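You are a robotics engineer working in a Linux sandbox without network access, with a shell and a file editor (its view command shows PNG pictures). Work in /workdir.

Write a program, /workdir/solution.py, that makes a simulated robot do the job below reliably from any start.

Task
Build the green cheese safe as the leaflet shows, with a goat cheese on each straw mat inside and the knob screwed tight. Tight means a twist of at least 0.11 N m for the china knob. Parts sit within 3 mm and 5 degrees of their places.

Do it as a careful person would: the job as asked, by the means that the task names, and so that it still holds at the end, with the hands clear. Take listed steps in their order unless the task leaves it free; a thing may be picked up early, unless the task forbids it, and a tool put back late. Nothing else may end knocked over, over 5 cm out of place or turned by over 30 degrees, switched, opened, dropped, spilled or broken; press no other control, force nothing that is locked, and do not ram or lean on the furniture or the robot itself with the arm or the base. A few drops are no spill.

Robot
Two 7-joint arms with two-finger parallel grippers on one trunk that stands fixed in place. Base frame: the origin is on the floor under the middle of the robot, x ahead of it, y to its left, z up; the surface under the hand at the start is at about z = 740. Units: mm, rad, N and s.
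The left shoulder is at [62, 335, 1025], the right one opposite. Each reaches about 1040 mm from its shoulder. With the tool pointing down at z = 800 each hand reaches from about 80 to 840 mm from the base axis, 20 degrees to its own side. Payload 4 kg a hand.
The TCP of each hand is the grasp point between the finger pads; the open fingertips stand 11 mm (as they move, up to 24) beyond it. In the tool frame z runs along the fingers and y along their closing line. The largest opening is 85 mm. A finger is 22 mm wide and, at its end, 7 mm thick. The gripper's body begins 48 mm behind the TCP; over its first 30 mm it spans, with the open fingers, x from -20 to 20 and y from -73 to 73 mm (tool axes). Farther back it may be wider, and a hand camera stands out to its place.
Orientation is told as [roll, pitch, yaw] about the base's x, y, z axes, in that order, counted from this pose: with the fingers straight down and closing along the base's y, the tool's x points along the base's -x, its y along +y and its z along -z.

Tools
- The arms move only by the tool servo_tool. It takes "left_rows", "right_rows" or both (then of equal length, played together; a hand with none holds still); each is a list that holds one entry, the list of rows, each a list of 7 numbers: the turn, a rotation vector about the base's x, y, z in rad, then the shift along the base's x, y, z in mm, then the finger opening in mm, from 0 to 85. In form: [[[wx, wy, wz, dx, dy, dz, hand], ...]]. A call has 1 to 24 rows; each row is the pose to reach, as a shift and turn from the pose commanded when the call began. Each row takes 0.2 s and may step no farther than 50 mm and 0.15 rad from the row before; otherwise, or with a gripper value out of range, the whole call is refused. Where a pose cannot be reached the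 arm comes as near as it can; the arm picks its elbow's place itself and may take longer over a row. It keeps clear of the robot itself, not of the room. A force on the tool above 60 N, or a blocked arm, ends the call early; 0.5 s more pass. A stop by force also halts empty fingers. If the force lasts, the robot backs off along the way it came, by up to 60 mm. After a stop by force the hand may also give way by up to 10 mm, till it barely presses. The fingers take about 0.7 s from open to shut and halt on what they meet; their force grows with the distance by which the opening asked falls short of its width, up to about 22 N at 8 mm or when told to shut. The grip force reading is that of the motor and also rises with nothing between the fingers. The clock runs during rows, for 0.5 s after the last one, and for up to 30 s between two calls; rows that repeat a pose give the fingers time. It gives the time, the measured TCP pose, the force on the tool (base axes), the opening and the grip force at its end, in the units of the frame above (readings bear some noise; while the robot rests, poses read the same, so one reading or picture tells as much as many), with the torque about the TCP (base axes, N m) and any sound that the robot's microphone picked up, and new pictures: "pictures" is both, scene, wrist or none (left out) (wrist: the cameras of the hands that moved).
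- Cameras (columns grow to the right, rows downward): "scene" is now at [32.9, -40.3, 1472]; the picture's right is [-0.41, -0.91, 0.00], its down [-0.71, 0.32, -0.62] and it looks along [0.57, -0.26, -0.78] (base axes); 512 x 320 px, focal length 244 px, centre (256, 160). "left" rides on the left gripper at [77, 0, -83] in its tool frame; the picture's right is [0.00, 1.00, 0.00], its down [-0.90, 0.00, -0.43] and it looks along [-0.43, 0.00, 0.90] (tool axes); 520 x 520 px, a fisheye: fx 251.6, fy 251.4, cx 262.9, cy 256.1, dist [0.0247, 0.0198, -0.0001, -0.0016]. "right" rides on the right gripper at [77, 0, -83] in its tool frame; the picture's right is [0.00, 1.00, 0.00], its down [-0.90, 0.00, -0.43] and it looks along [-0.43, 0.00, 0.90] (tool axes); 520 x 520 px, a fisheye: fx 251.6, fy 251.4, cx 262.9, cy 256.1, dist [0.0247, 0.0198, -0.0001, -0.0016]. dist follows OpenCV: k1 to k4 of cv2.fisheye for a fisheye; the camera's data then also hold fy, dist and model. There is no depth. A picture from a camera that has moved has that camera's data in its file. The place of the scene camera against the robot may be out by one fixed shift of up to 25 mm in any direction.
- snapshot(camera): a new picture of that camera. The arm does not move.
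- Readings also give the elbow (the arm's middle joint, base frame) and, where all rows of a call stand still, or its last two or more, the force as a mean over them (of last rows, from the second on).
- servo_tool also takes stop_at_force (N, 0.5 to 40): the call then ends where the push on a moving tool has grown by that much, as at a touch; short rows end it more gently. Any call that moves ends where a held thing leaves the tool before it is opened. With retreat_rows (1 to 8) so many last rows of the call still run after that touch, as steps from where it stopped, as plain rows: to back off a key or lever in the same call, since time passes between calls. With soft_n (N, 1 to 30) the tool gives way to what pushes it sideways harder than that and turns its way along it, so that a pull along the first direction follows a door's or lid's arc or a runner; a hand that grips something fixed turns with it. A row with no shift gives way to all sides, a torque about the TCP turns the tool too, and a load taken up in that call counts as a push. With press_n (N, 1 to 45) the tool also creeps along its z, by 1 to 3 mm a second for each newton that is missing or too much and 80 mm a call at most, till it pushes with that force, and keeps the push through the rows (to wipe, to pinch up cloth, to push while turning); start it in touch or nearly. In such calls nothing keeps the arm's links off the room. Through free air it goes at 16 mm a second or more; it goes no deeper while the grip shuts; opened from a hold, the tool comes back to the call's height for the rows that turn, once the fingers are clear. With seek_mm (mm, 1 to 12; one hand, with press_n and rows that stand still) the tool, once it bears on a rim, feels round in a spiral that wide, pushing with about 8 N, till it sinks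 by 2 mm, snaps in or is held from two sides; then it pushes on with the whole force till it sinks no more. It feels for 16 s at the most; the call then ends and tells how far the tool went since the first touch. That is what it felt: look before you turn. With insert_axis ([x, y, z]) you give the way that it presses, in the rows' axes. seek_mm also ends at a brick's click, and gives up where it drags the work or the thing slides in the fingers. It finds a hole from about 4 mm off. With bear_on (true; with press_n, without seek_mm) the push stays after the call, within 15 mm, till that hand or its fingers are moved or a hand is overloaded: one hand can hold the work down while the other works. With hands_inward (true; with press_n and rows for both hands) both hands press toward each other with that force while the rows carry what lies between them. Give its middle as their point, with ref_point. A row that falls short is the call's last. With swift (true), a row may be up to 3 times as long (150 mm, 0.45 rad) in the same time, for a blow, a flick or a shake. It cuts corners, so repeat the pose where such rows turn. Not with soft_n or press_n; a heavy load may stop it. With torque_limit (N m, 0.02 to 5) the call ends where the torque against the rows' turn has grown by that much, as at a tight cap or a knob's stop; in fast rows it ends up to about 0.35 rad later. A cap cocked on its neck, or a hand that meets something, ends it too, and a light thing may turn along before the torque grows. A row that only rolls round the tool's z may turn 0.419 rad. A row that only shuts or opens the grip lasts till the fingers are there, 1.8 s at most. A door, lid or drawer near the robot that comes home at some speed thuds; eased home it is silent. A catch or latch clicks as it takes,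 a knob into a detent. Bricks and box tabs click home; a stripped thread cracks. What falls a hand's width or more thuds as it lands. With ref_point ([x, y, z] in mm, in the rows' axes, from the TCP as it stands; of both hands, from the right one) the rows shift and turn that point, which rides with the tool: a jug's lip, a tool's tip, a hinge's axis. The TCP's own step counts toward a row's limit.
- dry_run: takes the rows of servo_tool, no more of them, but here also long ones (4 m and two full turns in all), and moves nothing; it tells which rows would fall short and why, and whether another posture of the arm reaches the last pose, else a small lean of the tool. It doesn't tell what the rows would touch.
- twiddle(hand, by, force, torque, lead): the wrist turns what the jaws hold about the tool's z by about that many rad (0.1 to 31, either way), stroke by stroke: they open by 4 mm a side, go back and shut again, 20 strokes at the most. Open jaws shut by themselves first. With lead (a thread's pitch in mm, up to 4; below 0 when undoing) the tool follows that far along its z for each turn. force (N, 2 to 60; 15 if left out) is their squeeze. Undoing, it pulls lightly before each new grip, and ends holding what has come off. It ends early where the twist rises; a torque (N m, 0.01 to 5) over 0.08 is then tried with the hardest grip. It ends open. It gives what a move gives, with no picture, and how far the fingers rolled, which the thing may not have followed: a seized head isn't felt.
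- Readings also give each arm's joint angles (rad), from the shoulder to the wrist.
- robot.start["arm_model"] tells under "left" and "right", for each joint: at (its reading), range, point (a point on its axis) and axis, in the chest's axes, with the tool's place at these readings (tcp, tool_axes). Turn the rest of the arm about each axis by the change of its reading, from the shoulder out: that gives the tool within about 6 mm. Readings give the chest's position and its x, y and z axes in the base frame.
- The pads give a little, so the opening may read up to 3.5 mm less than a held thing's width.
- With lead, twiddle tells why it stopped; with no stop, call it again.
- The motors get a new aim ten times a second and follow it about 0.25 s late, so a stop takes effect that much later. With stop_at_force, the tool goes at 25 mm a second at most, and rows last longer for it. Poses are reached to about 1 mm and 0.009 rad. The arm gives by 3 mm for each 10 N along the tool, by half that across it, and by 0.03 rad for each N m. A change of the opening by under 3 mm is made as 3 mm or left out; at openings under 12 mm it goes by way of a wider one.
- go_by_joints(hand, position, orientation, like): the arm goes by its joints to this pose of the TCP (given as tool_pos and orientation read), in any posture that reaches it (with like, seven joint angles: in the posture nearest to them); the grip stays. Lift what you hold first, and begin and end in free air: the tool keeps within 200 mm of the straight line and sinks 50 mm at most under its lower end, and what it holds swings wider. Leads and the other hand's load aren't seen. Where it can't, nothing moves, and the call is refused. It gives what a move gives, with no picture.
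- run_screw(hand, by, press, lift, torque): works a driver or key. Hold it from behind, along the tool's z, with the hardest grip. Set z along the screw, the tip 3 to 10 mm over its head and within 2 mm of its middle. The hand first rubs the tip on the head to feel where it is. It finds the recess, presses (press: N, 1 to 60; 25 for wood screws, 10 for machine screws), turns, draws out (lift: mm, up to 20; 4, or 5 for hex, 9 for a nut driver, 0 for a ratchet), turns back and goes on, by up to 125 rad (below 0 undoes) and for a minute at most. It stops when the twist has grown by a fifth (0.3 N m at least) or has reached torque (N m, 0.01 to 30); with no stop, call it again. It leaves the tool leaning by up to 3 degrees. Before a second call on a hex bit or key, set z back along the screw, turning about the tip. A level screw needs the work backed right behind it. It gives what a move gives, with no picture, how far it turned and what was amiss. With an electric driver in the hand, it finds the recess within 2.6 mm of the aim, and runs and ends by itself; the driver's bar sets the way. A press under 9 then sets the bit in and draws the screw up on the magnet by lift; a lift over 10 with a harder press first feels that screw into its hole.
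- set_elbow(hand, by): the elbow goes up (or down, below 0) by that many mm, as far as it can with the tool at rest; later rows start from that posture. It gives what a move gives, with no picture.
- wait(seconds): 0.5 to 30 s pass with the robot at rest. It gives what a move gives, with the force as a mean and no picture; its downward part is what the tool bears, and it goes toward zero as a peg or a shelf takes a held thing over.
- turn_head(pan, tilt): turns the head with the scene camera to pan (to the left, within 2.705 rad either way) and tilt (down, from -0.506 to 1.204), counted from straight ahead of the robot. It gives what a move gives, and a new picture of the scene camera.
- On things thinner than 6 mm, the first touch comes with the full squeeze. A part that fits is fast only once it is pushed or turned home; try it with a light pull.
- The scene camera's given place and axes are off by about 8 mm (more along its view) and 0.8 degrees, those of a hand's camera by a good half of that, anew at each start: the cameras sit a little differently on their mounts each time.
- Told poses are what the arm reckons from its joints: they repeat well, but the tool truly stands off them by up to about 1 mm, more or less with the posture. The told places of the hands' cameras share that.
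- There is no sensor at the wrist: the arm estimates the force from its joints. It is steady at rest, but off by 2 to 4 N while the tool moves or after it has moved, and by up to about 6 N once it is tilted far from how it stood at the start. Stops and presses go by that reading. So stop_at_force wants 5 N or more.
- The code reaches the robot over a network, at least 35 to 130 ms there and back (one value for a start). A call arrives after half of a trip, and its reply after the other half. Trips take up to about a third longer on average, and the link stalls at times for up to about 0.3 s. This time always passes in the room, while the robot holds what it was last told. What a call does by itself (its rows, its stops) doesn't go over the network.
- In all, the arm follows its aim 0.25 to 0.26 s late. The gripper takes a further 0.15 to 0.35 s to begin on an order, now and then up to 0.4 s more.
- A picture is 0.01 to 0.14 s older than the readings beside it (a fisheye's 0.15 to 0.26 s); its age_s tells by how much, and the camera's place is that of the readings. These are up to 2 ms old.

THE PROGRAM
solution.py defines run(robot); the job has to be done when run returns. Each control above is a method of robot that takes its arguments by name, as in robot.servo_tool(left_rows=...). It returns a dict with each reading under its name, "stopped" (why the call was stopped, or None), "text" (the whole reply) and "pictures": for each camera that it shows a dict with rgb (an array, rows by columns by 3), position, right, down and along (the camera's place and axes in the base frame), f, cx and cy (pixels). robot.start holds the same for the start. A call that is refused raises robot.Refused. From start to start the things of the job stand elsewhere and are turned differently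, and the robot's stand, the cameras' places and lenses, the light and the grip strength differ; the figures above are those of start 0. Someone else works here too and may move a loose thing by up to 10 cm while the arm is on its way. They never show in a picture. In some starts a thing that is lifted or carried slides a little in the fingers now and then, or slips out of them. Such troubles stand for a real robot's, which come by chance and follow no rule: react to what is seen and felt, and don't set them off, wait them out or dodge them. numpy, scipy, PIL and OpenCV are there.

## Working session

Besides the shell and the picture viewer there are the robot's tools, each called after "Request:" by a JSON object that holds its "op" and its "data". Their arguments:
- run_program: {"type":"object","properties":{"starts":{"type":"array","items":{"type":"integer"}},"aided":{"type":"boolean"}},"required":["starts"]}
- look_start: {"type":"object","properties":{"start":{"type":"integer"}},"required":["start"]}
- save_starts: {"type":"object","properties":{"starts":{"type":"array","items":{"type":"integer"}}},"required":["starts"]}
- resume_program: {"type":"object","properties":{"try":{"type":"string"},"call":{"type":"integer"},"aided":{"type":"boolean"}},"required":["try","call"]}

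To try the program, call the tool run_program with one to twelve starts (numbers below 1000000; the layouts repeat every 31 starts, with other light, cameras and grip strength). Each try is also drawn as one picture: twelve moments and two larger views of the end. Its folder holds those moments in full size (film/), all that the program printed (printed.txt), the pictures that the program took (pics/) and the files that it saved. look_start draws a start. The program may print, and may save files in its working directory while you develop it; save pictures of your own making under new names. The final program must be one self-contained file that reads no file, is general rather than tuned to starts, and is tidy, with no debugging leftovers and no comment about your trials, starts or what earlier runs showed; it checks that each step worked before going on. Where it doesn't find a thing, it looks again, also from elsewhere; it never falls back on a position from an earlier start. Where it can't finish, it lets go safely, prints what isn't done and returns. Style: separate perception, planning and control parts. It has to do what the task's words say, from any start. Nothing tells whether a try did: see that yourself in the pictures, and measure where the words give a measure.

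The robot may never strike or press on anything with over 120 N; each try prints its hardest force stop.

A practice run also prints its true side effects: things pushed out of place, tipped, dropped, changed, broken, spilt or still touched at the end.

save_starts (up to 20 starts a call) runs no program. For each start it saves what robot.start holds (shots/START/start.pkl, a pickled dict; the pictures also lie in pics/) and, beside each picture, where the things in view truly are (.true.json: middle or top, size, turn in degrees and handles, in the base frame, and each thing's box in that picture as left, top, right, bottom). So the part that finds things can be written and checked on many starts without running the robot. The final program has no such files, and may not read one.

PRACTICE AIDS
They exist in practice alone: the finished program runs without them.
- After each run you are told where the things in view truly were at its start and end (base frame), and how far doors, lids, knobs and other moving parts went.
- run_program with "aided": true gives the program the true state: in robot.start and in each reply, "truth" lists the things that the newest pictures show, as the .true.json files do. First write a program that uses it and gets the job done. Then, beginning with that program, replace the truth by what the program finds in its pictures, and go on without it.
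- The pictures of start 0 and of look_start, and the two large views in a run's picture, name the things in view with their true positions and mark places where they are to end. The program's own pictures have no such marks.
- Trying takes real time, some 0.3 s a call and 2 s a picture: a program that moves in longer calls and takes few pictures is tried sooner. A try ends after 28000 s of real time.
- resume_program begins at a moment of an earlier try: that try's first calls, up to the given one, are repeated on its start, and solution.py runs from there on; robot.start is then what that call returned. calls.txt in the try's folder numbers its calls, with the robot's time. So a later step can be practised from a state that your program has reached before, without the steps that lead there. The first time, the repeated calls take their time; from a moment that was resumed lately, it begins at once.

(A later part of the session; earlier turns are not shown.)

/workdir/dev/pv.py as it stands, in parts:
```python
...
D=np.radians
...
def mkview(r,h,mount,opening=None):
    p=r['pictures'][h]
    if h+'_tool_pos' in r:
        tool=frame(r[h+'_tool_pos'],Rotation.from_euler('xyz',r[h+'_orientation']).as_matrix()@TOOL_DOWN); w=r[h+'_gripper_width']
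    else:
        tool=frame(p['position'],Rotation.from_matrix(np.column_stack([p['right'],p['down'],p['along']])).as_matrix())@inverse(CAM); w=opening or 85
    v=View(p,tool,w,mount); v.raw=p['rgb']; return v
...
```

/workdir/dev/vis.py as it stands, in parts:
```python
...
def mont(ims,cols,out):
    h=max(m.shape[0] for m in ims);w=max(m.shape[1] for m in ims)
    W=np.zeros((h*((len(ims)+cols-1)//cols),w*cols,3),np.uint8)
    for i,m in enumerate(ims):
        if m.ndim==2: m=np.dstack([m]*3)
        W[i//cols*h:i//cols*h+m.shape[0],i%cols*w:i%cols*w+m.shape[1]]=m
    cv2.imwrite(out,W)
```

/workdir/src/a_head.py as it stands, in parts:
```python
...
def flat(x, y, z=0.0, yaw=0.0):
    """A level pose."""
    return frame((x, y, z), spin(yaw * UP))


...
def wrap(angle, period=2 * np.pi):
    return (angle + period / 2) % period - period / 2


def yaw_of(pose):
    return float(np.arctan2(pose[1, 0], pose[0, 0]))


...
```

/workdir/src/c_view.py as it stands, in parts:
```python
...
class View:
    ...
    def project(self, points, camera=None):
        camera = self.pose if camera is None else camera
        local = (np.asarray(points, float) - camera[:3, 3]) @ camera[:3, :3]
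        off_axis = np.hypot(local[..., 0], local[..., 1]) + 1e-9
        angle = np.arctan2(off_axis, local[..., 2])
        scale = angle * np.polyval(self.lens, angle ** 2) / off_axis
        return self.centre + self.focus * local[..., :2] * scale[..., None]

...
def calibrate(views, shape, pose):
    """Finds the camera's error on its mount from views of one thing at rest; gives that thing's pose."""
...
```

Request:
{"op": "run_program", "data": {"starts": [51,41,61,36,58,45,38,42,55,34], "aided": true}}

```text
start 51: the program ran to its end; ended at 43 s after 25 calls; force stops 0; side effects: none; picture: runs/009_start51/film.png
truly, at the start (base frame, mm): cheese safe floor middle [710.0, -74.0, 754.0], turned -94.0 degrees; grooved post middle [739.0, -223.0, 810.0], turned -93.0 degrees; gauze panel middle [613.0, -246.0, 794.0], turned -7.0 degrees; grooved post middle [736.0, -281.0, 810.0], turned -93.0 degrees; gauze panel middle [608.0, -288.0, 794.0], turned -7.0 degrees; grooved post middle [733.0, -339.0, 810.0], turned -3.0 degrees; gauze panel middle [603.0, -329.0, 794.0], turned -7.0 degrees; grooved post middle [729.0, -397.0, 810.0], turned -3.0 degrees; gauze panel middle [598.0, -371.0, 794.0], turned -7.0 degrees; goat cheese middle [784.0, 95.0, 756.0], turned -94.0 degrees; goat cheese middle [859.0, 293.0, 756.0], turned -56.0 degrees; cheese safe roof middle [605.0, 153.0, 768.0], turned -79.0 degrees; china knob middle [616.0, 318.0, 757.0], turned 57.0 degrees; hive roof middle [598.0, -685.0, 768.0], turned -90.0 degrees
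truly, at the end (base frame, mm): cheese safe floor middle [710.0, -74.0, 754.0], turned -94.0 degrees; grooved post middle [739.0, -223.0, 810.0], turned -93.0 degrees; gauze panel middle [613.0, -246.0, 794.0], turned -7.0 degrees; grooved post middle [736.0, -281.0, 810.0], turned -93.0 degrees; gauze panel middle [608.0, -288.0, 794.0], turned -7.0 degrees; grooved post middle [733.0, -339.0, 810.0], turned -3.0 degrees; gauze panel middle [603.0, -329.0, 794.0], turned -7.0 degrees; grooved post middle [729.0, -397.0, 810.0], turned -3.0 degrees; gauze panel middle [598.0, -371.0, 794.0], turned -7.0 degrees; goat cheese middle [784.0, 95.0, 756.0], turned -94.0 degrees; goat cheese middle [859.0, 293.0, 756.0], turned -56.0 degrees; cheese safe roof middle [605.0, 153.0, 768.0], turned -79.0 degrees; china knob middle [616.0, 318.0, 757.0], turned 57.0 degrees; cheese safe leaflet middle [924.0, 14.0, 873.0], turned -90.0 degrees; panel holder middle [606.0, -309.0, 752.0], turned -97.0 degrees; post holder middle [734.0, -310.0, 750.0], turned -93.0 degrees
P4 SHORT
P5 SHORT
p_above right t 23.3 cmd [ 739. -223.  905.] pos [742.0, -93.0, 872.9] [-0.01, -0.007, 1.216] F [-2.3, 0.8, 0.2] T [-0.12, -0.3, 0.19] w 40.0 0.1 stop None
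p_at right t 24.7 cmd [ 739. -223.  838.] pos [741.5, -93.2, 805.9] [-0.009, -0.005, 1.215] F [-1.7, 0.2, 0.8] T [0.04, -0.11, -0.06] w 40.0 0.1 stop None
p_grip right t 26.9 cmd [ 739. -223.  838.] pos [741.6, -92.8, 806.1] [-0.01, -0.005, 1.216] F [-1.5, 0.4, 0.9] T [0.03, -0.14, 0.0] w 0.0 21.4 stop None
p_lift right t 28.2 cmd [ 739. -223.  870.] pos [742.3, -92.7, 838.8] [-0.011, -0.007, 1.216] F [0.2, 0.0, -0.3] T [0.12, -0.01, -0.07] w 0.0 21.7 stop None
p_over right t 33.2 cmd [646.9  -1.4 866. ] pos [683.9, 16.3, 833.3] [-0.012, -0.015, 1.208] F [-1.9, 1.5, 0.8] T [-0.15, -0.42, 0.05] w 0.0 21.5 stop None
p_in right t 35.4 cmd [646.9  -1.4 843. ] pos [684.0, 16.0, 810.5] [-0.012, -0.015, 1.208] F [-2.2, 0.7, 1.9] T [0.02, -0.37, 0.3] w 0.0 21.9 stop None
before [([710.0, -74.0, 754.0], -94.0, 0)]
drag right t 37.0 cmd [616.9  -1.4 843. ] pos [653.4, 16.8, 810.4] [-0.014, -0.016, 1.21] F [-1.9, 0.6, 1.0] T [0.08, -0.38, 0.08] w 0.0 21.7 stop None
[([710.0, -74.0, 754.0], -94.0, 0)] []
drag right t 38.6 cmd [586.9  -1.4 843. ] pos [624.0, 16.4, 810.4] [-0.014, -0.016, 1.208] F [-2.1, 1.0, 0.4] T [0.0, -0.21, 0.09] w 0.0 21.7 stop None
[([710.0, -74.0, 754.0], -94.0, 0)] []
drag right t 40.1 cmd [556.9  -1.4 843. ] pos [593.7, 16.2, 810.2] [-0.014, -0.016, 1.208] F [-0.2, -0.2, -0.8] T [0.28, -0.14, -0.14] w 0.0 21.9 stop None
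[([710.0, -74.0, 754.0], -94.0, 0)] []
open right t 42.1 cmd [556.9  -1.4 843. ] pos [593.6, 16.4, 810.3] [-0.014, -0.016, 1.208] F [-0.1, 0.1, -0.3] T [0.23, -0.17, -0.11] w 40.0 0.1 stop None
up right t 43.2 cmd [556.9  -1.4 923. ] pos [594.0, 16.3, 891.3] [-0.014, -0.016, 1.208] F [-2.8, -0.4, 0.4] T [0.08, -0.5, 0.02] w 40.0 0.1 stop None
[([710.0, -74.0, 754.0], -94.0, 0)] []

start 41: the program ran to its end; ended at 42 s after 25 calls; force stops 0; side effects: none; picture: runs/009_start41/film.png
truly, at the start (base frame, mm): cheese safe floor middle [653.0, -1.0, 754.0], turned -13.0 degrees; grooved post middle [735.0, -186.0, 810.0], turned -94.0 degrees; gauze panel middle [597.0, -205.0, 794.0], turned -2.0 degrees; grooved post middle [730.0, -244.0, 810.0], turned -94.0 degrees; gauze panel middle [595.0, -247.0, 794.0], turned -2.0 degrees; grooved post middle [726.0, -302.0, 810.0], turned -4.0 degrees; gauze panel middle [594.0, -289.0, 794.0], turned -2.0 degrees; grooved post middle [722.0, -360.0, 810.0], turned -4.0 degrees; gauze panel middle [592.0, -331.0, 794.0], turned -2.0 degrees; goat cheese middle [736.0, 168.0, 756.0], turned 105.0 degrees; goat cheese middle [710.0, 321.0, 756.0], turned -153.0 degrees; cheese safe roof middle [548.0, 262.0, 768.0], turned -107.0 degrees; china knob middle [660.0, 409.0, 757.0], turned 154.0 degrees; hive roof middle [548.0, -635.0, 768.0], turned -90.0 degrees; cheese safe leaflet middle [884.0, 0.0, 873.0], turned -90.0 degrees
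truly, at the end (base frame, mm): cheese safe floor middle [653.0, -1.0, 754.0], turned -13.0 degrees; grooved post middle [735.0, -186.0, 810.0], turned -94.0 degrees; gauze panel middle [597.0, -205.0, 794.0], turned -2.0 degrees; grooved post middle [730.0, -244.0, 810.0], turned -94.0 degrees; gauze panel middle [595.0, -247.0, 794.0], turned -2.0 degrees; grooved post middle [726.0, -302.0, 810.0], turned -4.0 degrees; gauze panel middle [594.0, -289.0, 794.0], turned -2.0 degrees; grooved post middle [722.0, -360.0, 810.0], turned -4.0 degrees; gauze panel middle [592.0, -331.0, 794.0], turned -2.0 degrees; goat cheese middle [736.0, 168.0, 756.0], turned 105.0 degrees; goat cheese middle [710.0, 321.0, 756.0], turned -153.0 degrees; cheese safe roof middle [548.0, 262.0, 768.0], turned -107.0 degrees; china knob middle [660.0, 409.0, 757.0], turned 154.0 degrees; cheese safe leaflet middle [884.0, 0.0, 873.0], turned -90.0 degrees; panel holder middle [595.0, -268.0, 752.0], turned -92.0 degrees; post holder middle [728.0, -273.0, 750.0], turned -94.0 degrees
P3 SHORT
P4 SHORT
P5 SHORT
p_above right t 22.8 cmd [ 735. -186.  905.] pos [725.1, -51.7, 874.5] [-0.007, -0.011, 0.468] F [-0.4, 1.3, -0.8] T [-0.18, 0.02, 0.08] w 40.3 0.0 stop None
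p_at right t 24.3 cmd [ 735. -186.  838.] pos [724.9, -51.7, 807.2] [-0.007, -0.009, 0.468] F [0.3, -0.6, 0.2] T [0.11, 0.04, 0.05] w 40.3 0.1 stop None
p_grip right t 26.5 cmd [ 735. -186.  838.] pos [724.9, -51.8, 807.1] [-0.007, -0.009, 0.468] F [0.3, -0.3, 1.0] T [0.07, 0.04, 0.08] w 0.0 21.5 stop None
p_lift right t 27.9 cmd [ 735. -186.  870.] pos [725.3, -51.2, 839.5] [-0.007, -0.009, 0.468] F [0.8, -1.2, -0.3] T [0.3, 0.2, -0.01] w 0.0 20.8 stop None
p_over right t 31.6 cmd [602.   80.6 866. ] pos [683.6, 6.9, 834.5] [-0.003, -0.016, 0.466] F [0.3, 1.3, 0.0] T [-0.18, 0.08, -0.01] w 0.0 20.7 stop None
p_in right t 33.8 cmd [602.   80.6 843. ] pos [683.3, 7.5, 811.4] [-0.003, -0.016, 0.466] F [1.3, 1.3, -0.1] T [-0.2, 0.16, 0.06] w 0.0 21.7 stop None
before [([653.0, -1.0, 754.0], -13.0, 0)]
drag right t 35.4 cmd [572.   80.6 843. ] pos [653.0, 7.4, 811.9] [-0.003, -0.018, 0.466] F [2.1, -0.5, 1.7] T [0.18, 0.18, 0.08] w 0.0 21.3 stop None
[([653.0, -1.0, 754.0], -13.0, 0)] []
drag right t 37.0 cmd [542.   80.6 843. ] pos [622.8, 8.0, 811.5] [-0.003, -0.018, 0.466] F [0.6, 0.1, 0.8] T [0.08, 0.14, 0.04] w 0.0 21.4 stop None
[([653.0, -1.0, 754.0], -13.0, 0)] []
drag right t 38.5 cmd [512.   80.6 843. ] pos [593.2, 7.1, 811.9] [-0.003, -0.018, 0.466] F [1.3, 1.4, -0.9] T [-0.14, 0.2, 0.07] w 0.0 20.8 stop None
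[([653.0, -1.0, 754.0], -13.0, 0)] []
open right t 40.5 cmd [512.   80.6 843. ] pos [593.1, 7.4, 812.0] [-0.003, -0.018, 0.466] F [1.5, 0.9, -1.0] T [-0.07, 0.22, 0.09] w 40.0 0.0 stop None
up right t 42.3 cmd [512.   80.6 923. ] pos [593.7, 7.6, 891.5] [-0.003, -0.018, 0.466] F [1.8, 1.3, 0.9] T [-0.11, 0.32, 0.05] w 40.0 0.0 stop None
[([653.0, -1.0, 754.0], -13.0, 0)] []

start 61: the program ran to its end; ended at 48 s after 25 calls; force stops 0; side effects: none; picture: runs/009_start61/film.png
truly, at the start (base frame, mm): cheese safe floor middle [613.0, 35.0, 754.0], turned -87.0 degrees; grooved post middle [683.0, -139.0, 810.0], turned -93.0 degrees; gauze panel middle [498.0, -136.0, 794.0], turned 17.0 degrees; grooved post middle [680.0, -197.0, 810.0], turned -93.0 degrees; gauze panel middle [510.0, -176.0, 794.0], turned 17.0 degrees; grooved post middle [676.0, -255.0, 810.0], turned -3.0 degrees; gauze panel middle [523.0, -216.0, 794.0], turned 17.0 degrees; grooved post middle [673.0, -313.0, 810.0], turned -3.0 degrees; gauze panel middle [535.0, -256.0, 794.0], turned 17.0 degrees; goat cheese middle [665.0, 360.0, 756.0], turned -83.0 degrees; goat cheese middle [770.0, 426.0, 756.0], turned -21.0 degrees; cheese safe roof middle [499.0, 249.0, 768.0], turned -93.0 degrees; china knob middle [733.0, 348.0, 757.0], turned -142.0 degrees; panel holder middle [516.0, -196.0, 752.0], turned -73.0 degrees; post holder middle [678.0, -226.0, 750.0], turned -93.0 degrees; cheese safe leaflet middle [824.0, 96.0, 873.0], turned -90.0 degrees
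truly, at the end (base frame, mm): cheese safe floor middle [531.0, 36.0, 754.0], turned -85.0 degrees; grooved post middle [456.0, 98.0, 818.0], turned -86.0 degrees; gauze panel middle [498.0, -136.0, 794.0], turned 17.0 degrees; grooved post middle [680.0, -197.0, 810.0], turned -93.0 degrees; gauze panel middle [510.0, -176.0, 794.0], turned 17.0 degrees; grooved post middle [676.0, -255.0, 810.0], turned -3.0 degrees; gauze panel middle [523.0, -216.0, 794.0], turned 17.0 degrees; grooved post middle [673.0, -313.0, 810.0], turned -3.0 degrees; gauze panel middle [535.0, -256.0, 794.0], turned 17.0 degrees; goat cheese middle [665.0, 360.0, 756.0], turned -83.0 degrees; goat cheese middle [770.0, 426.0, 756.0], turned -21.0 degrees; cheese safe roof middle [499.0, 249.0, 768.0], turned -93.0 degrees; china knob middle [733.0, 348.0, 757.0], turned -142.0 degrees; panel holder middle [516.0, -196.0, 752.0], turned -73.0 degrees; cheese safe leaflet middle [824.0, 96.0, 873.0], turned -90.0 degrees; post holder middle [678.0, -226.0, 750.0], turned -93.0 degrees
p_above right t 28.8 cmd [ 683. -139.  905.] pos [682.6, -138.8, 905.1] [0.0, -0.002, -1.623] F [-0.6, -0.4, -0.6] T [0.0, -0.21, -0.03] w 40.5 0.0 stop None
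p_at right t 30.0 cmd [ 683. -139.  838.] pos [682.6, -139.5, 838.0] [0.0, -0.002, -1.623] F [0.1, 1.6, 0.2] T [-0.36, -0.2, -0.19] w 40.5 0.1 stop None
p_grip right t 31.9 cmd [ 683. -139.  838.] pos [682.6, -139.5, 837.9] [0.0, -0.002, -1.623] F [0.3, 1.3, -0.1] T [-0.34, -0.19, -0.16] w 26.0 19.6 stop None
p_lift right t 33.3 cmd [ 683. -139.  870.] pos [683.2, -138.3, 870.5] [0.0, -0.002, -1.623] F [-1.7, 0.8, 0.1] T [-0.06, -0.36, -0.25] w 26.0 19.7 stop None
p_over right t 37.3 cmd [541.5  99.3 866. ] pos [541.4, 99.4, 866.1] [-0.002, 0.0, -1.522] F [-1.6, 0.6, -2.0] T [-0.07, -0.11, -0.04] w 26.0 19.8 stop None
p_in right t 39.5 cmd [541.5  99.3 843. ] pos [541.9, 99.9, 845.8] [-0.003, 0.0, -1.522] F [-1.1, 0.6, 5.9] T [-0.21, 0.06, 0.1] w 26.0 19.8 stop None
before [([613.0, 35.0, 754.0], -87.0, 0)]
drag right t 41.1 cmd [511.5  99.3 843. ] pos [515.6, 98.9, 845.8] [0.012, 0.004, -1.52] F [4.4, 1.8, 2.3] T [-0.14, -0.2, 0.04] w 26.5 20.1 stop None
[([591.0, 37.0, 754.0], -85.0, 0)] [([516.0, 99.0, 818.0], -86.0, 1)]
drag right t 42.6 cmd [481.5  99.3 843. ] pos [485.3, 99.3, 845.3] [0.011, 0.002, -1.52] F [4.1, 1.8, 1.9] T [-0.25, -0.25, 0.04] w 26.5 20.0 stop None
[([561.0, 37.0, 754.0], -85.0, 0)] [([485.0, 99.0, 818.0], -86.0, 1)]
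drag right t 44.2 cmd [451.5  99.3 843. ] pos [455.3, 99.1, 844.8] [0.011, 0.004, -1.52] F [3.8, 1.0, 2.7] T [0.02, -0.39, -0.03] w 26.5 20.1 stop None
[([531.0, 36.0, 754.0], -85.0, 0)] [([456.0, 99.0, 818.0], -86.0, 2)]
open right t 46.6 cmd [451.5  99.3 843. ] pos [455.1, 98.9, 844.8] [0.011, 0.004, -1.519] F [-0.8, 0.5, 0.1] T [-0.06, -0.12, -0.2] w 40.5 0.1 stop None
up right t 47.6 cmd [451.5  99.3 923. ] pos [451.4, 98.8, 923.8] [0.002, 0.003, -1.519] F [-0.6, -1.1, -1.5] T [0.07, -0.01, -0.14] w 40.5 0.0 stop None
[([531.0, 36.0, 754.0], -85.0, 0)] [([456.0, 98.0, 818.0], -86.0, 0)]

start 36: the program ran to its end; ended at 50 s after 25 calls; force stops 0; side effects: none; picture: runs/009_start36/film.png
truly, at the start (base frame, mm): cheese safe floor middle [588.0, 47.0, 754.0], turned -92.0 degrees; grooved post middle [671.0, -95.0, 810.0], turned -95.0 degrees; gauze panel middle [498.0, -138.0, 794.0], turned 13.0 degrees; grooved post middle [666.0, -153.0, 810.0], turned -95.0 degrees; gauze panel middle [507.0, -179.0, 794.0], turned 13.0 degrees; grooved post middle [661.0, -211.0, 810.0], turned -5.0 degrees; gauze panel middle [517.0, -220.0, 794.0], turned 13.0 degrees; grooved post middle [656.0, -269.0, 810.0], turned -5.0 degrees; gauze panel middle [527.0, -261.0, 794.0], turned 13.0 degrees; goat cheese middle [653.0, 317.0, 756.0], turned 109.0 degrees; goat cheese middle [834.0, 282.0, 756.0], turned 29.0 degrees; cheese safe roof middle [506.0, 285.0, 768.0], turned -83.0 degrees; china knob middle [674.0, 218.0, 757.0], turned 124.0 degrees; panel holder middle [512.0, -199.0, 752.0], turned -77.0 degrees; post holder middle [663.0, -182.0, 750.0], turned -95.0 degrees; cheese safe leaflet middle [828.0, -5.0, 873.0], turned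 -93.0 degrees
truly, at the end (base frame, mm): cheese safe floor middle [524.0, 48.0, 754.0], turned -91.0 degrees; grooved post middle [457.0, 117.0, 818.0], turned -91.0 degrees; gauze panel middle [498.0, -138.0, 794.0], turned 13.0 degrees; grooved post middle [666.0, -153.0, 810.0], turned -95.0 degrees; gauze panel middle [507.0, -179.0, 794.0], turned 13.0 degrees; grooved post middle [661.0, -211.0, 810.0], turned -5.0 degrees; gauze panel middle [517.0, -220.0, 794.0], turned 13.0 degrees; grooved post middle [656.0, -269.0, 810.0], turned -5.0 degrees; gauze panel middle [527.0, -261.0, 794.0], turned 13.0 degrees; goat cheese middle [653.0, 317.0, 756.0], turned 109.0 degrees; cheese safe roof middle [506.0, 285.0, 768.0], turned -83.0 degrees; china knob middle [674.0, 218.0, 757.0], turned 124.0 degrees; panel holder middle [512.0, -199.0, 752.0], turned -77.0 degrees; post holder middle [663.0, -182.0, 750.0], turned -95.0 degrees; cheese safe leaflet middle [828.0, -5.0, 873.0], turned -93.0 degrees
p_above right t 29.3 cmd [671. -95. 905.] pos [671.3, -95.1, 905.3] [0.0, 0.002, -0.091] F [1.0, -0.1, -1.1] T [-0.23, 0.01, -0.15] w 39.4 0.1 stop None
p_at right t 30.5 cmd [671. -95. 838.] pos [670.9, -95.3, 838.0] [-0.002, 0.004, -0.091] F [-1.0, -0.9, -1.1] T [0.04, -0.24, 0.05] w 39.4 0.0 stop None
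p_grip right t 32.7 cmd [671. -95. 838.] pos [671.0, -95.4, 838.0] [-0.002, 0.004, -0.091] F [-0.6, -1.2, -2.2] T [0.06, -0.22, 0.07] w 25.8 28.8 stop None
p_lift right t 34.1 cmd [671. -95. 870.] pos [670.9, -94.9, 870.1] [-0.002, 0.004, -0.091] F [-0.4, 0.3, -1.6] T [-0.29, -0.15, -0.02] w 25.8 28.4 stop None
p_over right t 38.2 cmd [522.4 117.3 866. ] pos [522.3, 117.2, 866.0] [0.003, 0.0, -0.034] F [-0.1, 0.1, -0.4] T [-0.13, -0.23, -0.03] w 25.8 28.9 stop None
p_in right t 40.4 cmd [522.4 117.3 843. ] pos [523.1, 117.2, 846.0] [0.002, 0.0, -0.034] F [0.4, 0.1, 2.8] T [-0.25, 0.09, -0.18] w 25.8 28.9 stop None
before [([588.0, 47.0, 754.0], -92.0, 0)]
drag right t 42.0 cmd [492.4 117.3 843. ] pos [496.9, 116.5, 846.3] [0.007, -0.017, -0.03] F [7.0, 0.6, 2.4] T [0.11, -0.3, 0.1] w 25.8 28.6 stop None
[([575.0, 48.0, 762.0], -91.0, 6)] [([499.0, 117.0, 819.0], -91.0, 9)]
drag right t 43.6 cmd [462.4 117.3 843. ] pos [466.0, 116.3, 846.2] [0.004, -0.008, -0.033] F [4.1, -2.2, 2.5] T [0.1, -0.42, 0.06] w 25.8 28.9 stop None
[([546.0, 48.0, 765.0], -91.0, 8)] [([468.0, 116.0, 819.0], -91.0, 11)]
drag right t 45.2 cmd [432.4 117.3 843. ] pos [435.7, 116.6, 845.6] [0.004, -0.01, -0.033] F [3.9, -1.7, 0.9] T [0.16, -0.62, -0.13] w 25.8 29.1 stop None
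[([520.0, 48.0, 770.0], -91.0, 12)] [([438.0, 117.0, 818.0], -91.0, 15)]
open right t 47.8 cmd [432.4 117.3 843. ] pos [436.1, 116.4, 845.3] [0.002, -0.008, -0.028] F [-1.8, 0.1, -0.2] T [-0.18, -0.51, -0.26] w 40.5 0.1 stop None
up right t 49.5 cmd [432.4 117.3 923. ] pos [432.9, 116.7, 922.1] [0.002, 0.0, -0.036] F [-0.4, -0.7, -1.6] T [-0.13, -0.03, -0.09] w 40.1 0.0 stop None
[([524.0, 48.0, 754.0], -91.0, 0)] [([457.0, 117.0, 818.0], -91.0, 0)]

start 58: the program ran to its end; ended at 24 s after 10 calls; force stops 0; side effects: none; picture: runs/009_start58/film.png
truly, at the start (base frame, mm): cheese safe floor middle [652.0, -7.0, 754.0], turned -97.0 degrees; grooved post middle [739.0, -202.0, 810.0], turned -103.0 degrees; gauze panel middle [566.0, -194.0, 794.0], turned -8.0 degrees; grooved post middle [727.0, -259.0, 810.0], turned -103.0 degrees; gauze panel middle [560.0, -236.0, 794.0], turned -8.0 degrees; grooved post middle [714.0, -315.0, 810.0], turned -13.0 degrees; gauze panel middle [554.0, -277.0, 794.0], turned -8.0 degrees; grooved post middle [701.0, -372.0, 810.0], turned -13.0 degrees; gauze panel middle [549.0, -319.0, 794.0], turned -8.0 degrees; goat cheese middle [488.0, 30.0, 756.0], turned 158.0 degrees; goat cheese middle [917.0, 275.0, 756.0], turned -123.0 degrees; cheese safe roof middle [655.0, 198.0, 768.0], turned 91.0 degrees; china knob middle [839.0, 318.0, 757.0], turned -47.0 degrees; panel holder middle [557.0, -257.0, 752.0], turned -98.0 degrees; post holder middle [720.0, -287.0, 750.0], turned -103.0 degrees; hive roof middle [548.0, -635.0, 768.0], turned -90.0 degrees
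truly, at the end (base frame, mm): cheese safe floor middle [652.0, -7.0, 754.0], turned -97.0 degrees; grooved post middle [739.0, -202.0, 810.0], turned -103.0 degrees; gauze panel middle [566.0, -194.0, 794.0], turned -8.0 degrees; grooved post middle [727.0, -259.0, 810.0], turned -103.0 degrees; gauze panel middle [560.0, -236.0, 794.0], turned -8.0 degrees; grooved post middle [714.0, -315.0, 810.0], turned -13.0 degrees; gauze panel middle [554.0, -277.0, 794.0], turned -8.0 degrees; grooved post middle [701.0, -372.0, 810.0], turned -13.0 degrees; gauze panel middle [549.0, -319.0, 794.0], turned -8.0 degrees; goat cheese middle [488.0, 30.0, 756.0], turned 158.0 degrees; goat cheese middle [917.0, 275.0, 756.0], turned -123.0 degrees; cheese safe roof middle [655.0, 198.0, 768.0], turned 91.0 degrees; china knob middle [839.0, 318.0, 757.0], turned -47.0 degrees; panel holder middle [557.0, -257.0, 752.0], turned -98.0 degrees; post holder middle [720.0, -287.0, 750.0], turned -103.0 degrees

start 45: the program ran to its end; ended at 19 s after 10 calls; force stops 0; side effects: none; picture: runs/009_start45/film.png
truly, at the start (base frame, mm): cheese safe floor middle [699.0, -30.0, 754.0], turned -111.0 degrees; grooved post middle [742.0, -207.0, 810.0], turned -77.0 degrees; gauze panel middle [613.0, -209.0, 794.0], turned -4.0 degrees; grooved post middle [754.0, -264.0, 810.0], turned -77.0 degrees; gauze panel middle [611.0, -251.0, 794.0], turned -4.0 degrees; grooved post middle [767.0, -320.0, 810.0], turned 13.0 degrees; gauze panel middle [608.0, -293.0, 794.0], turned -4.0 degrees; grooved post middle [780.0, -377.0, 810.0], turned 13.0 degrees; gauze panel middle [605.0, -335.0, 794.0], turned -4.0 degrees; goat cheese middle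 [535.0, 65.0, 756.0], turned -119.0 degrees; goat cheese middle [747.0, 242.0, 756.0], turned -46.0 degrees; cheese safe roof middle [582.0, 219.0, 768.0], turned -176.0 degrees; china knob middle [853.0, 303.0, 757.0], turned 99.0 degrees; hive roof middle [598.0, -685.0, 768.0], turned -90.0 degrees
truly, at the end (base frame, mm): cheese safe floor middle [699.0, -30.0, 754.0], turned -111.0 degrees; grooved post middle [742.0, -207.0, 810.0], turned -77.0 degrees; gauze panel middle [613.0, -209.0, 794.0], turned -4.0 degrees; grooved post middle [754.0, -264.0, 810.0], turned -77.0 degrees; gauze panel middle [611.0, -251.0, 794.0], turned -4.0 degrees; grooved post middle [767.0, -320.0, 810.0], turned 13.0 degrees; gauze panel middle [608.0, -293.0, 794.0], turned -4.0 degrees; grooved post middle [780.0, -377.0, 810.0], turned 13.0 degrees; gauze panel middle [605.0, -335.0, 794.0], turned -4.0 degrees; goat cheese middle [535.0, 65.0, 756.0], turned -119.0 degrees; goat cheese middle [747.0, 242.0, 756.0], turned -46.0 degrees; cheese safe roof middle [582.0, 219.0, 768.0], turned -176.0 degrees; china knob middle [853.0, 303.0, 757.0], turned 99.0 degrees; panel holder middle [609.0, -272.0, 752.0], turned -94.0 degrees; post holder middle [761.0, -292.0, 750.0], turned -77.0 degrees; cheese safe leaflet middle [933.0, -53.0, 873.0], turned -88.0 degrees
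P3 SHORT
P4 SHORT
P5 SHORT

start 38: the program ran to its end; ended at 48 s after 25 calls; force stops 0; side effects: none; picture: runs/009_start38/film.png
truly, at the start (base frame, mm): cheese safe floor middle [593.0, -62.0, 754.0], turned 91.0 degrees; grooved post middle [711.0, -209.0, 810.0], turned -89.0 degrees; gauze panel middle [542.0, -220.0, 794.0], turned 26.0 degrees; grooved post middle [712.0, -267.0, 810.0], turned -89.0 degrees; gauze panel middle [560.0, -258.0, 794.0], turned 26.0 degrees; grooved post middle [714.0, -324.0, 810.0], turned 1.0 degrees; gauze panel middle [579.0, -295.0, 794.0], turned 26.0 degrees; grooved post middle [715.0, -382.0, 810.0], turned 1.0 degrees; gauze panel middle [597.0, -333.0, 794.0], turned 26.0 degrees; goat cheese middle [708.0, 184.0, 756.0], turned -128.0 degrees; goat cheese middle [901.0, 250.0, 756.0], turned -169.0 degrees; cheese safe roof middle [558.0, 163.0, 768.0], turned -88.0 degrees; china knob middle [729.0, 72.0, 757.0], turned -31.0 degrees; panel holder middle [569.0, -276.0, 752.0], turned -64.0 degrees; post holder middle [713.0, -296.0, 750.0], turned -89.0 degrees
truly, at the end (base frame, mm): cheese safe floor middle [510.0, -60.0, 754.0], turned 94.0 degrees; grooved post middle [438.0, 4.0, 818.0], turned -88.0 degrees; gauze panel middle [542.0, -220.0, 794.0], turned 26.0 degrees; grooved post middle [712.0, -267.0, 810.0], turned -89.0 degrees; gauze panel middle [560.0, -258.0, 794.0], turned 26.0 degrees; grooved post middle [714.0, -324.0, 810.0], turned 1.0 degrees; gauze panel middle [579.0, -295.0, 794.0], turned 26.0 degrees; grooved post middle [715.0, -382.0, 810.0], turned 1.0 degrees; gauze panel middle [597.0, -333.0, 794.0], turned 26.0 degrees; goat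 cheese middle [708.0, 184.0, 756.0], turned -128.0 degrees; goat cheese middle [901.0, 250.0, 756.0], turned -169.0 degrees; cheese safe roof middle [558.0, 163.0, 768.0], turned -88.0 degrees; china knob middle [729.0, 72.0, 757.0], turned -31.0 degrees; panel holder middle [569.0, -276.0, 752.0], turned -64.0 degrees; post holder middle [713.0, -296.0, 750.0], turned -89.0 degrees
p_above right t 29.5 cmd [ 711. -209.  905.] pos [711.0, -208.9, 905.2] [0.0, 0.002, -1.553] F [0.3, -1.1, 0.9] T [0.12, -0.05, -0.02] w 39.5 0.0 stop None
p_at right t 30.7 cmd [ 711. -209.  838.] pos [711.2, -208.7, 838.3] [0.0, 0.002, -1.553] F [0.9, 1.1, 2.1] T [-0.1, 0.06, 0.1] w 39.5 0.0 stop None
p_grip right t 32.8 cmd [ 711. -209.  838.] pos [710.8, -208.8, 838.0] [0.0, 0.002, -1.553] F [0.1, 0.7, 2.5] T [-0.08, -0.08, 0.1] w 26.0 23.8 stop None
p_lift right t 34.2 cmd [ 711. -209.  870.] pos [710.9, -208.5, 870.4] [0.0, 0.002, -1.553] F [2.4, 2.0, -0.1] T [-0.26, 0.27, -0.05] w 26.0 23.8 stop None
p_over right t 38.2 cmd [523.8   4.8 866. ] pos [523.7, 4.6, 865.6] [0.0, 0.002, -1.553] F [-0.1, 1.6, 0.6] T [-0.23, 0.1, 0.09] w 26.0 23.7 stop None
p_in right t 40.4 cmd [523.8   4.8 843. ] pos [524.8, 5.1, 845.8] [-0.002, 0.004, -1.553] F [0.3, 0.1, 5.4] T [-0.15, 0.26, 0.03] w 26.0 23.9 stop None
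before [([593.0, -62.0, 754.0], 91.0, 0)]
drag right t 42.0 cmd [493.8   4.8 843. ] pos [497.4, 3.9, 845.3] [0.011, 0.005, -1.55] F [5.8, 0.7, 4.3] T [0.2, 0.02, 0.18] w 26.4 23.7 stop None
[([570.0, -60.0, 754.0], 94.0, 0)] [([497.0, 4.0, 818.0], -88.0, 1)]
drag right t 43.6 cmd [463.8   4.8 843. ] pos [467.2, 4.4, 844.8] [0.012, 0.005, -1.548] F [7.1, 0.6, 4.7] T [0.06, 0.12, 0.04] w 26.4 24.1 stop None
[([540.0, -59.0, 754.0], 94.0, 0)] [([467.0, 4.0, 818.0], -88.0, 1)]
drag right t 45.1 cmd [433.8   4.8 843. ] pos [437.0, 4.8, 844.2] [0.011, 0.005, -1.55] F [6.8, 0.4, 2.1] T [0.11, 0.18, 0.31] w 26.4 23.6 stop None
[([510.0, -60.0, 754.0], 94.0, 0)] [([437.0, 4.0, 818.0], -88.0, 1)]
open right t 47.3 cmd [433.8   4.8 843. ] pos [437.1, 4.7, 844.2] [0.011, 0.007, -1.548] F [2.5, 0.0, -0.5] T [0.03, 0.42, 0.17] w 40.5 0.0 stop None
up right t 48.5 cmd [433.8   4.8 923. ] pos [433.6, 5.0, 923.2] [0.002, 0.0, -1.55] F [2.0, -1.2, 0.2] T [0.13, 0.29, 0.03] w 40.5 0.1 stop None
[([510.0, -60.0, 754.0], 94.0, 0)] [([438.0, 4.0, 818.0], -88.0, 0)]

start 42: the program ran to its end; ended at 25 s after 10 calls; force stops 0; side effects: none; picture: runs/009_start42/film.png
truly, at the start (base frame, mm): cheese safe floor middle [521.0, 45.0, 754.0], turned 30.0 degrees; grooved post middle [673.0, -167.0, 810.0], turned -91.0 degrees; gauze panel middle [538.0, -144.0, 794.0], turned -27.0 degrees; grooved post middle [671.0, -225.0, 810.0], turned -91.0 degrees; gauze panel middle [519.0, -182.0, 794.0], turned -27.0 degrees; grooved post middle [670.0, -283.0, 810.0], turned -1.0 degrees; gauze panel middle [500.0, -219.0, 794.0], turned -27.0 degrees; grooved post middle [668.0, -341.0, 810.0], turned -1.0 degrees; gauze panel middle [482.0, -257.0, 794.0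], turned -27.0 degrees; goat cheese middle [779.0, 352.0, 756.0], turned 114.0 degrees; goat cheese middle [688.0, 170.0, 756.0], turned -98.0 degrees; cheese safe roof middle [516.0, 299.0, 768.0], turned 16.0 degrees; china knob middle [672.0, 299.0, 757.0], turned -60.0 degrees; panel holder middle [510.0, -201.0, 752.0], turned -117.0 degrees; post holder middle [671.0, -254.0, 750.0], turned -91.0 degrees; cheese safe leaflet middle [839.0, 30.0, 873.0], turned -90.0 degrees
truly, at the end (base frame, mm): cheese safe floor middle [521.0, 45.0, 754.0], turned 30.0 degrees; grooved post middle [673.0, -167.0, 810.0], turned -91.0 degrees; gauze panel middle [538.0, -144.0, 794.0], turned -27.0 degrees; grooved post middle [671.0, -225.0, 810.0], turned -91.0 degrees; gauze panel middle [519.0, -182.0, 794.0], turned -27.0 degrees; grooved post middle [670.0, -283.0, 810.0], turned -1.0 degrees; gauze panel middle [500.0, -219.0, 794.0], turned -27.0 degrees; grooved post middle [668.0, -341.0, 810.0], turned -1.0 degrees; gauze panel middle [482.0, -257.0, 794.0], turned -27.0 degrees; goat cheese middle [779.0, 352.0, 756.0], turned 114.0 degrees; goat cheese middle [688.0, 170.0, 756.0], turned -98.0 degrees; cheese safe roof middle [516.0, 299.0, 768.0], turned 16.0 degrees; china knob middle [672.0, 299.0, 757.0], turned -60.0 degrees; panel holder middle [510.0, -201.0, 752.0], turned -117.0 degrees; post holder middle [671.0, -254.0, 750.0], turned -91.0 degrees; hive roof middle [498.0, -635.0, 768.0], turned -90.0 degrees

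start 55: the program ran to its end; ended at 25 s after 10 calls; force stops 0; side effects: none; picture: runs/009_start55/film.png
truly, at the start (base frame, mm): cheese safe floor middle [542.0, -50.0, 754.0], turned 7.0 degrees; grooved post middle [693.0, -183.0, 810.0], turned -91.0 degrees; gauze panel middle [547.0, -226.0, 794.0], turned -33.0 degrees; grooved post middle [693.0, -241.0, 810.0], turned -91.0 degrees; gauze panel middle [524.0, -261.0, 794.0], turned -33.0 degrees; grooved post middle [692.0, -299.0, 810.0], turned -1.0 degrees; gauze panel middle [501.0, -296.0, 794.0], turned -33.0 degrees; grooved post middle [691.0, -357.0, 810.0], turned -1.0 degrees; gauze panel middle [478.0, -331.0, 794.0], turned -33.0 degrees; goat cheese middle [787.0, 300.0, 756.0], turned 118.0 degrees; goat cheese middle [674.0, 293.0, 756.0], turned -150.0 degrees; cheese safe roof middle [528.0, 155.0, 768.0], turned -88.0 degrees; china knob middle [680.0, 172.0, 757.0], turned 45.0 degrees; panel holder middle [512.0, -278.0, 752.0], turned -123.0 degrees; post holder middle [692.0, -270.0, 750.0], turned -91.0 degrees
truly, at the end (base frame, mm): cheese safe floor middle [542.0, -50.0, 754.0], turned 7.0 degrees; grooved post middle [693.0, -183.0, 810.0], turned -91.0 degrees; gauze panel middle [547.0, -226.0, 794.0], turned -33.0 degrees; grooved post middle [693.0, -241.0, 810.0], turned -91.0 degrees; gauze panel middle [524.0, -261.0, 794.0], turned -33.0 degrees; grooved post middle [692.0, -299.0, 810.0], turned -1.0 degrees; gauze panel middle [501.0, -296.0, 794.0], turned -33.0 degrees; grooved post middle [691.0, -357.0, 810.0], turned -1.0 degrees; gauze panel middle [478.0, -331.0, 794.0], turned -33.0 degrees; goat cheese middle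 [787.0, 300.0, 756.0], turned 118.0 degrees; goat cheese middle [674.0, 293.0, 756.0], turned -150.0 degrees; cheese safe roof middle [528.0, 155.0, 768.0], turned -88.0 degrees; china knob middle [680.0, 172.0, 757.0], turned 45.0 degrees; panel holder middle [512.0, -278.0, 752.0], turned -123.0 degrees; post holder middle [692.0, -270.0, 750.0], turned -91.0 degrees; cheese safe leaflet middle [836.0, -28.0, 873.0], turned -90.0 degrees

start 34: the program ran to its end; ended at 25 s after 10 calls; force stops 0; side effects: none; picture: runs/009_start34/film.png
truly, at the start (base frame, mm): cheese safe floor middle [457.0, 44.0, 754.0], turned 96.0 degrees; grooved post middle [613.0, -152.0, 810.0], turned -86.0 degrees; gauze panel middle [451.0, -98.0, 794.0], turned 2.0 degrees; grooved post middle [616.0, -210.0, 810.0], turned -86.0 degrees; gauze panel middle [452.0, -140.0, 794.0], turned 2.0 degrees; grooved post middle [620.0, -268.0, 810.0], turned 4.0 degrees; gauze panel middle [453.0, -182.0, 794.0], turned 2.0 degrees; grooved post middle [624.0, -326.0, 810.0], turned 4.0 degrees; gauze panel middle [454.0, -224.0, 794.0], turned 2.0 degrees; goat cheese middle [612.0, 100.0, 756.0], turned -72.0 degrees; goat cheese middle [757.0, 330.0, 756.0], turned 30.0 degrees; cheese safe roof middle [548.0, 303.0, 768.0], turned -77.0 degrees; china knob middle [708.0, 429.0, 757.0], turned 156.0 degrees; panel holder middle [452.0, -161.0, 752.0], turned -88.0 degrees; post holder middle [618.0, -239.0, 750.0], turned -86.0 degrees; cheese safe leaflet middle [767.0, -67.0, 873.0], turned -91.0 degrees
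truly, at the end (base frame, mm): cheese safe floor middle [457.0, 44.0, 754.0], turned 96.0 degrees; grooved post middle [613.0, -152.0, 810.0], turned -86.0 degrees; gauze panel middle [451.0, -98.0, 794.0], turned 2.0 degrees; grooved post middle [616.0, -210.0, 810.0], turned -86.0 degrees; gauze panel middle [452.0, -140.0, 794.0], turned 2.0 degrees; grooved post middle [620.0, -268.0, 810.0], turned 4.0 degrees; gauze panel middle [453.0, -182.0, 794.0], turned 2.0 degrees; grooved post middle [624.0, -326.0, 810.0], turned 4.0 degrees; gauze panel middle [454.0, -224.0, 794.0], turned 2.0 degrees; goat cheese middle [612.0, 100.0, 756.0], turned -72.0 degrees; goat cheese middle [757.0, 330.0, 756.0], turned 30.0 degrees; cheese safe roof middle [548.0, 303.0, 768.0], turned -77.0 degrees; china knob middle [708.0, 429.0, 757.0], turned 156.0 degrees; panel holder middle [452.0, -161.0, 752.0], turned -88.0 degrees; post holder middle [618.0, -239.0, 750.0], turned -86.0 degrees; cheese safe leaflet middle [767.0, -67.0, 873.0], turned -91.0 degrees
```

```bash
cd /workdir; cat >> dev/pv.py <<'E'
def load(s,run='009'):
    L=pickle.load(open(f'/workdir/runs/{run}_start{s}/log.pkl','rb')); return L
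def truths(L):
    T={}
    for tag,r in L:
        if tag.startswith('p_'): break
        for t in r.get('truth',[]): T[(t['name'],tuple(t['centre']))]=t
    G={}
    for (n,c),t in T.items(): G.setdefault(n,[]).append(t)
    return G
def tp(t,z=740): return flat(*t['centre'][:2],z,D(t['yaw']))
STARTS=(51,41,61,36,58,45,38,42,55,34)
E
cat > dev/t3.py <<'E'
from pv import *
ims=[]
for s,tags in ((58,'ACB'),(34,'ACB')):
    L=dict(load(s))
    for h in ('left','right'):
        for t in tags: ims.append(L[t]['pictures'][h]['rgb'][::-1,::-1,::-1][60:])
mont([cv2.resize(i,None,fx=.8,fy=.8,interpolation=cv2.INTER_AREA) for i in ims],3,'/workdir/v/a.png')
E
python3 dev/t3.py
```

```text
(no output)
```

View /workdir/v/a.png

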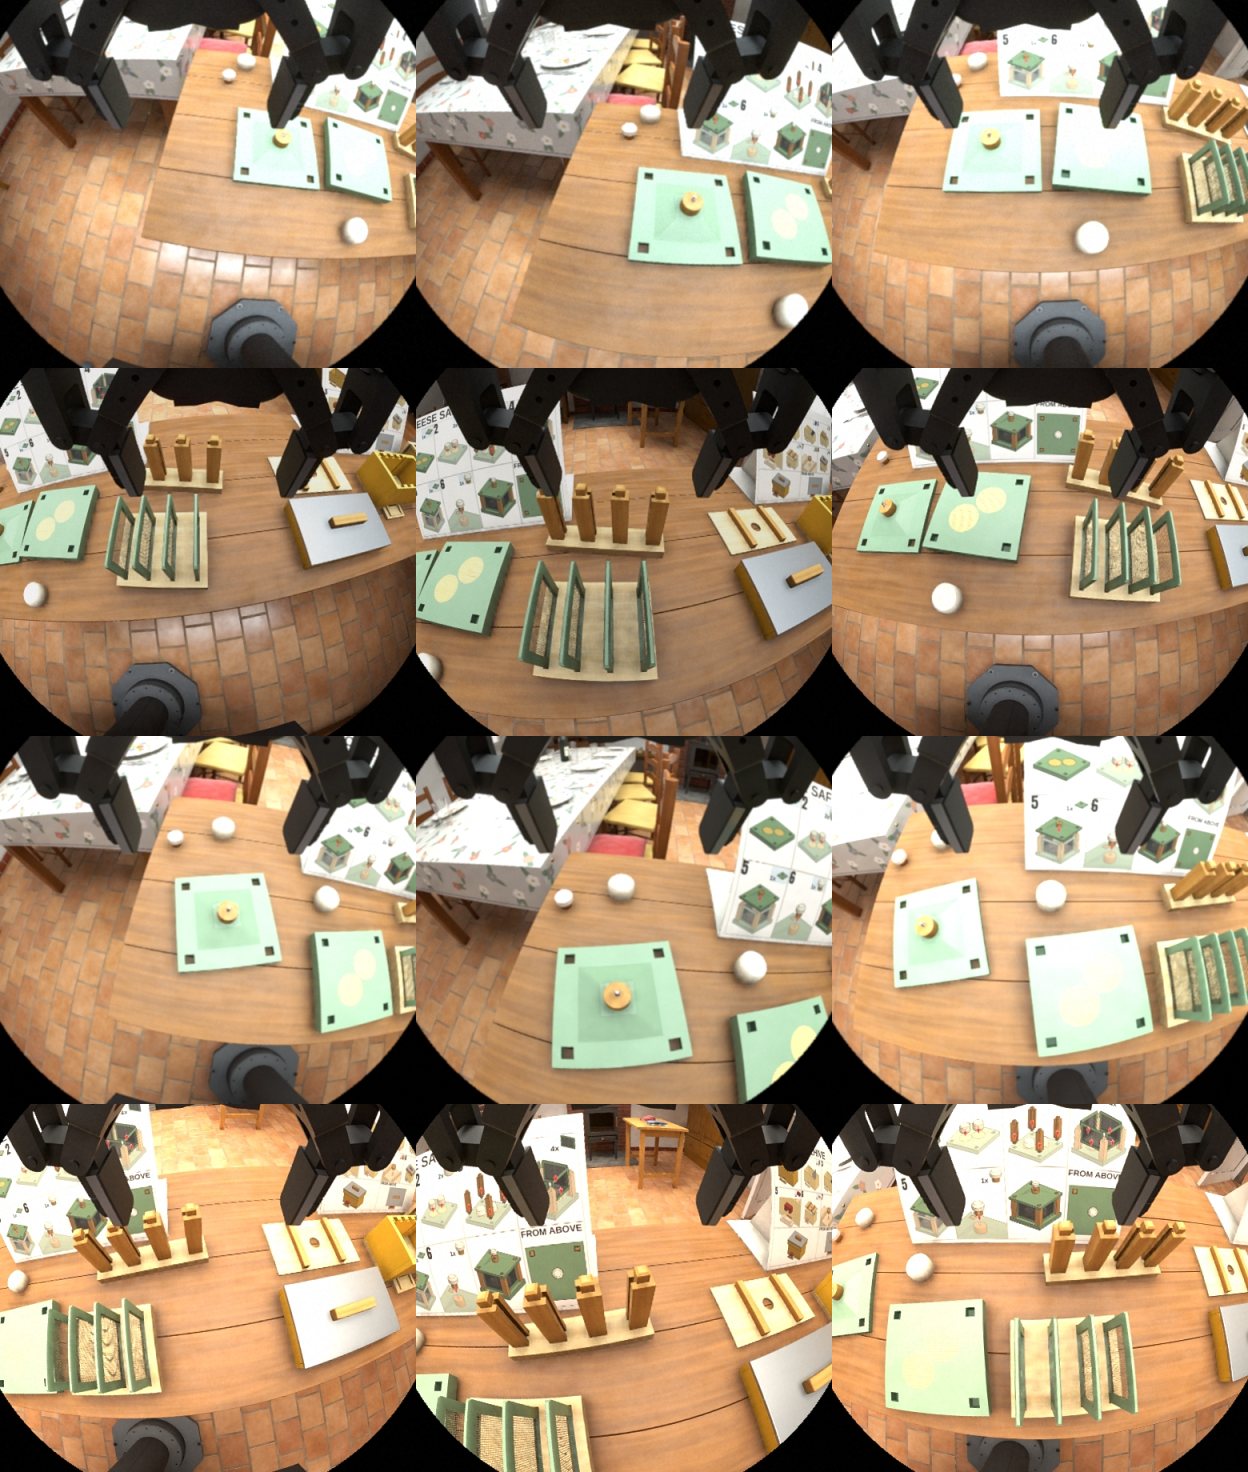

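```bash
cd /workdir; cat > dev/t4.py <<'E'
from pv import *
import time
CAL={}
for s in STARTS:
    L=load(s); G=truths(L); Ld=dict(L)
    for h,tags,shape,name in (('right',('start','A','C','B','P2','P3','P4','P5'),FLOOR,'cheese safe floor'),('left',('start','A','C','B','P1','P2','P3','P5'),FLOOR,'cheese safe floor')):
        m=np.zeros(6); V=[mkview(Ld[t],h,m) for t in tags]; t=G[name][0]; t0=time.time()
        P,q=calibrate(V,shape,tp(t))
        CAL[s,h]=m.copy()
        print(s,h,'mount',m[:3],np.degrees(m[3:]),'err',P[:2,3]-t['centre'][:2],(np.degrees(wrap(yaw_of(P)-D(t['yaw'])))).round(2),'q %.2f'%q,'%.2fs'%(time.time()-t0))
pickle.dump(CAL,open('/workdir/dev/cal.pkl','wb'))
# close-ups
ims=[]
s=38; L=load(s); G=truths(L); Ld=dict(L); m=CAL[s,'right']
def crop(v,p,r,sc):
    c=v.project(np.array(p,float)).astype(int); im=cv2.getRectSubPix(v.raw,(2*r,2*r),(float(c[0]),float(c[1])))
    return cv2.resize(im[::-1,::-1,::-1],(520,520),interpolation=cv2.INTER_CUBIC)
post=max(G['grooved post'],key=lambda t:t['centre'][1])['centre']
ims.append(crop(mkview(Ld['p_above'],'right',m),[post[0],post[1],840],80,3))
ims.append(crop(mkview(Ld['p_at'],'right',m),[post[0],post[1],830],110,3))
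v=mkview(Ld['p_over'],'right',m); ims.append(crop(v,v.tool[:3,3]-[0,0,30],110,3))
ims.append(crop(mkview(Ld['P2'],'right',m),G['panel holder'][0]['centre']+np.array([0,0,50]),170,3))
m=CAL[s,'left']
ims.append(crop(mkview(Ld['P2'],'left',m),G['cheese safe roof'][0]['centre'],130,3))
ims.append(crop(mkview(Ld['P4'],'left',m),G['china knob'][0]['centre'],40,3))
mont(ims,3,'/workdir/v/a.png')
E
python3 dev/t4.py
```

```text
51 right mount [-1.16 -1.35  6.45] [ 0.26 -0.06 -0.23] err [-3.3  -1.15] -0.39 q 0.69 0.16s
51 left mount [-4.34 -3.98 -9.65] [-0.05  0.17 -0.18] err [ 0.6  -1.18] -0.09 q 0.70 0.15s
41 right mount [ 1.79 -4.78 -8.7 ] [0.15 0.35 0.4 ] err [-2.66  0.34] -0.26 q 0.76 0.16s
41 left mount [ 3.01 -1.17  6.74] [0.28 0.03 0.35] err [ 0.77 -4.02] -0.21 q 0.72 0.15s
61 right mount [-6.46  1.77 -1.87] [ 0.04  0.25 -0.23] err [0.08 0.76] -0.09 q 0.81 0.18s
61 left mount [1.72 0.55 6.22] [-0.13  0.42  0.41] err [-1.09 -3.76] -0.47 q 0.71 0.16s
36 right mount [0.64 3.53 6.99] [0.31 0.3  0.22] err [-0.14  0.12] -0.35 q 0.77 0.17s
36 left mount [-2.39  4.4  -3.98] [-0.16  0.17  0.42] err [-1.23 -2.97] -0.45 q 0.77 0.17s
58 right mount [ 3.9   0.96 -3.72] [ 0.3  -0.1  -0.27] err [0.13 0.82] 0.19 q 0.73 0.18s
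58 left mount [-3.36  0.65  1.5 ] [-0.28 -0.45 -0.11] err [-1.76 -1.91] -0.12 q 0.65 0.17s
45 right mount [-11.66  -3.36 -10.12] [ 0.19 -0.12 -0.31] err [ -1.38 -11.59] 0.25 q 0.78 0.18s
45 left mount [ 0.78 -0.27  7.57] [-0.02 -0.46  0.25] err [-0.31 -1.98] 0.14 q 0.67 0.17s
38 right mount [ 2.77 -0.89  7.13] [ 0.39 -0.25  0.04] err [1.17 0.13] -0.49 q 0.78 0.17s
38 left mount [-5.09 -0.05  2.02] [-0.49 -0.01  0.28] err [-1.12 -3.39] -0.56 q 0.67 0.17s
42 right mount [-2.72  6.04  8.74] [-0.   -0.05 -0.27] err [0.17 0.72] 0.53 q 0.80 0.18s
42 left mount [-0.22 -0.34  7.01] [-0.51  0.3   0.2 ] err [ 1.64 -0.51] 0.45 q 0.74 0.16s
55 right mount [-0.51 -1.15  4.54] [ 0.36  0.35 -0.13] err [-0.04 -0.67] 0.24 q 0.78 0.18s
55 left mount [0.9  0.15 2.71] [-0.28 -0.34 -0.76] err [ 1.15 -1.98] 0.23 q 0.69 0.17s
34 right mount [ 1.45 -1.17 12.68] [-0.42  0.04  0.06] err [0.1  0.35] 0.21 q 0.85 0.18s
34 left mount [ 4.05 -4.47  7.52] [ 0.18 -0.39  0.11] err [ 0.96 -1.06] -0.02 q 0.69 0.16s
```

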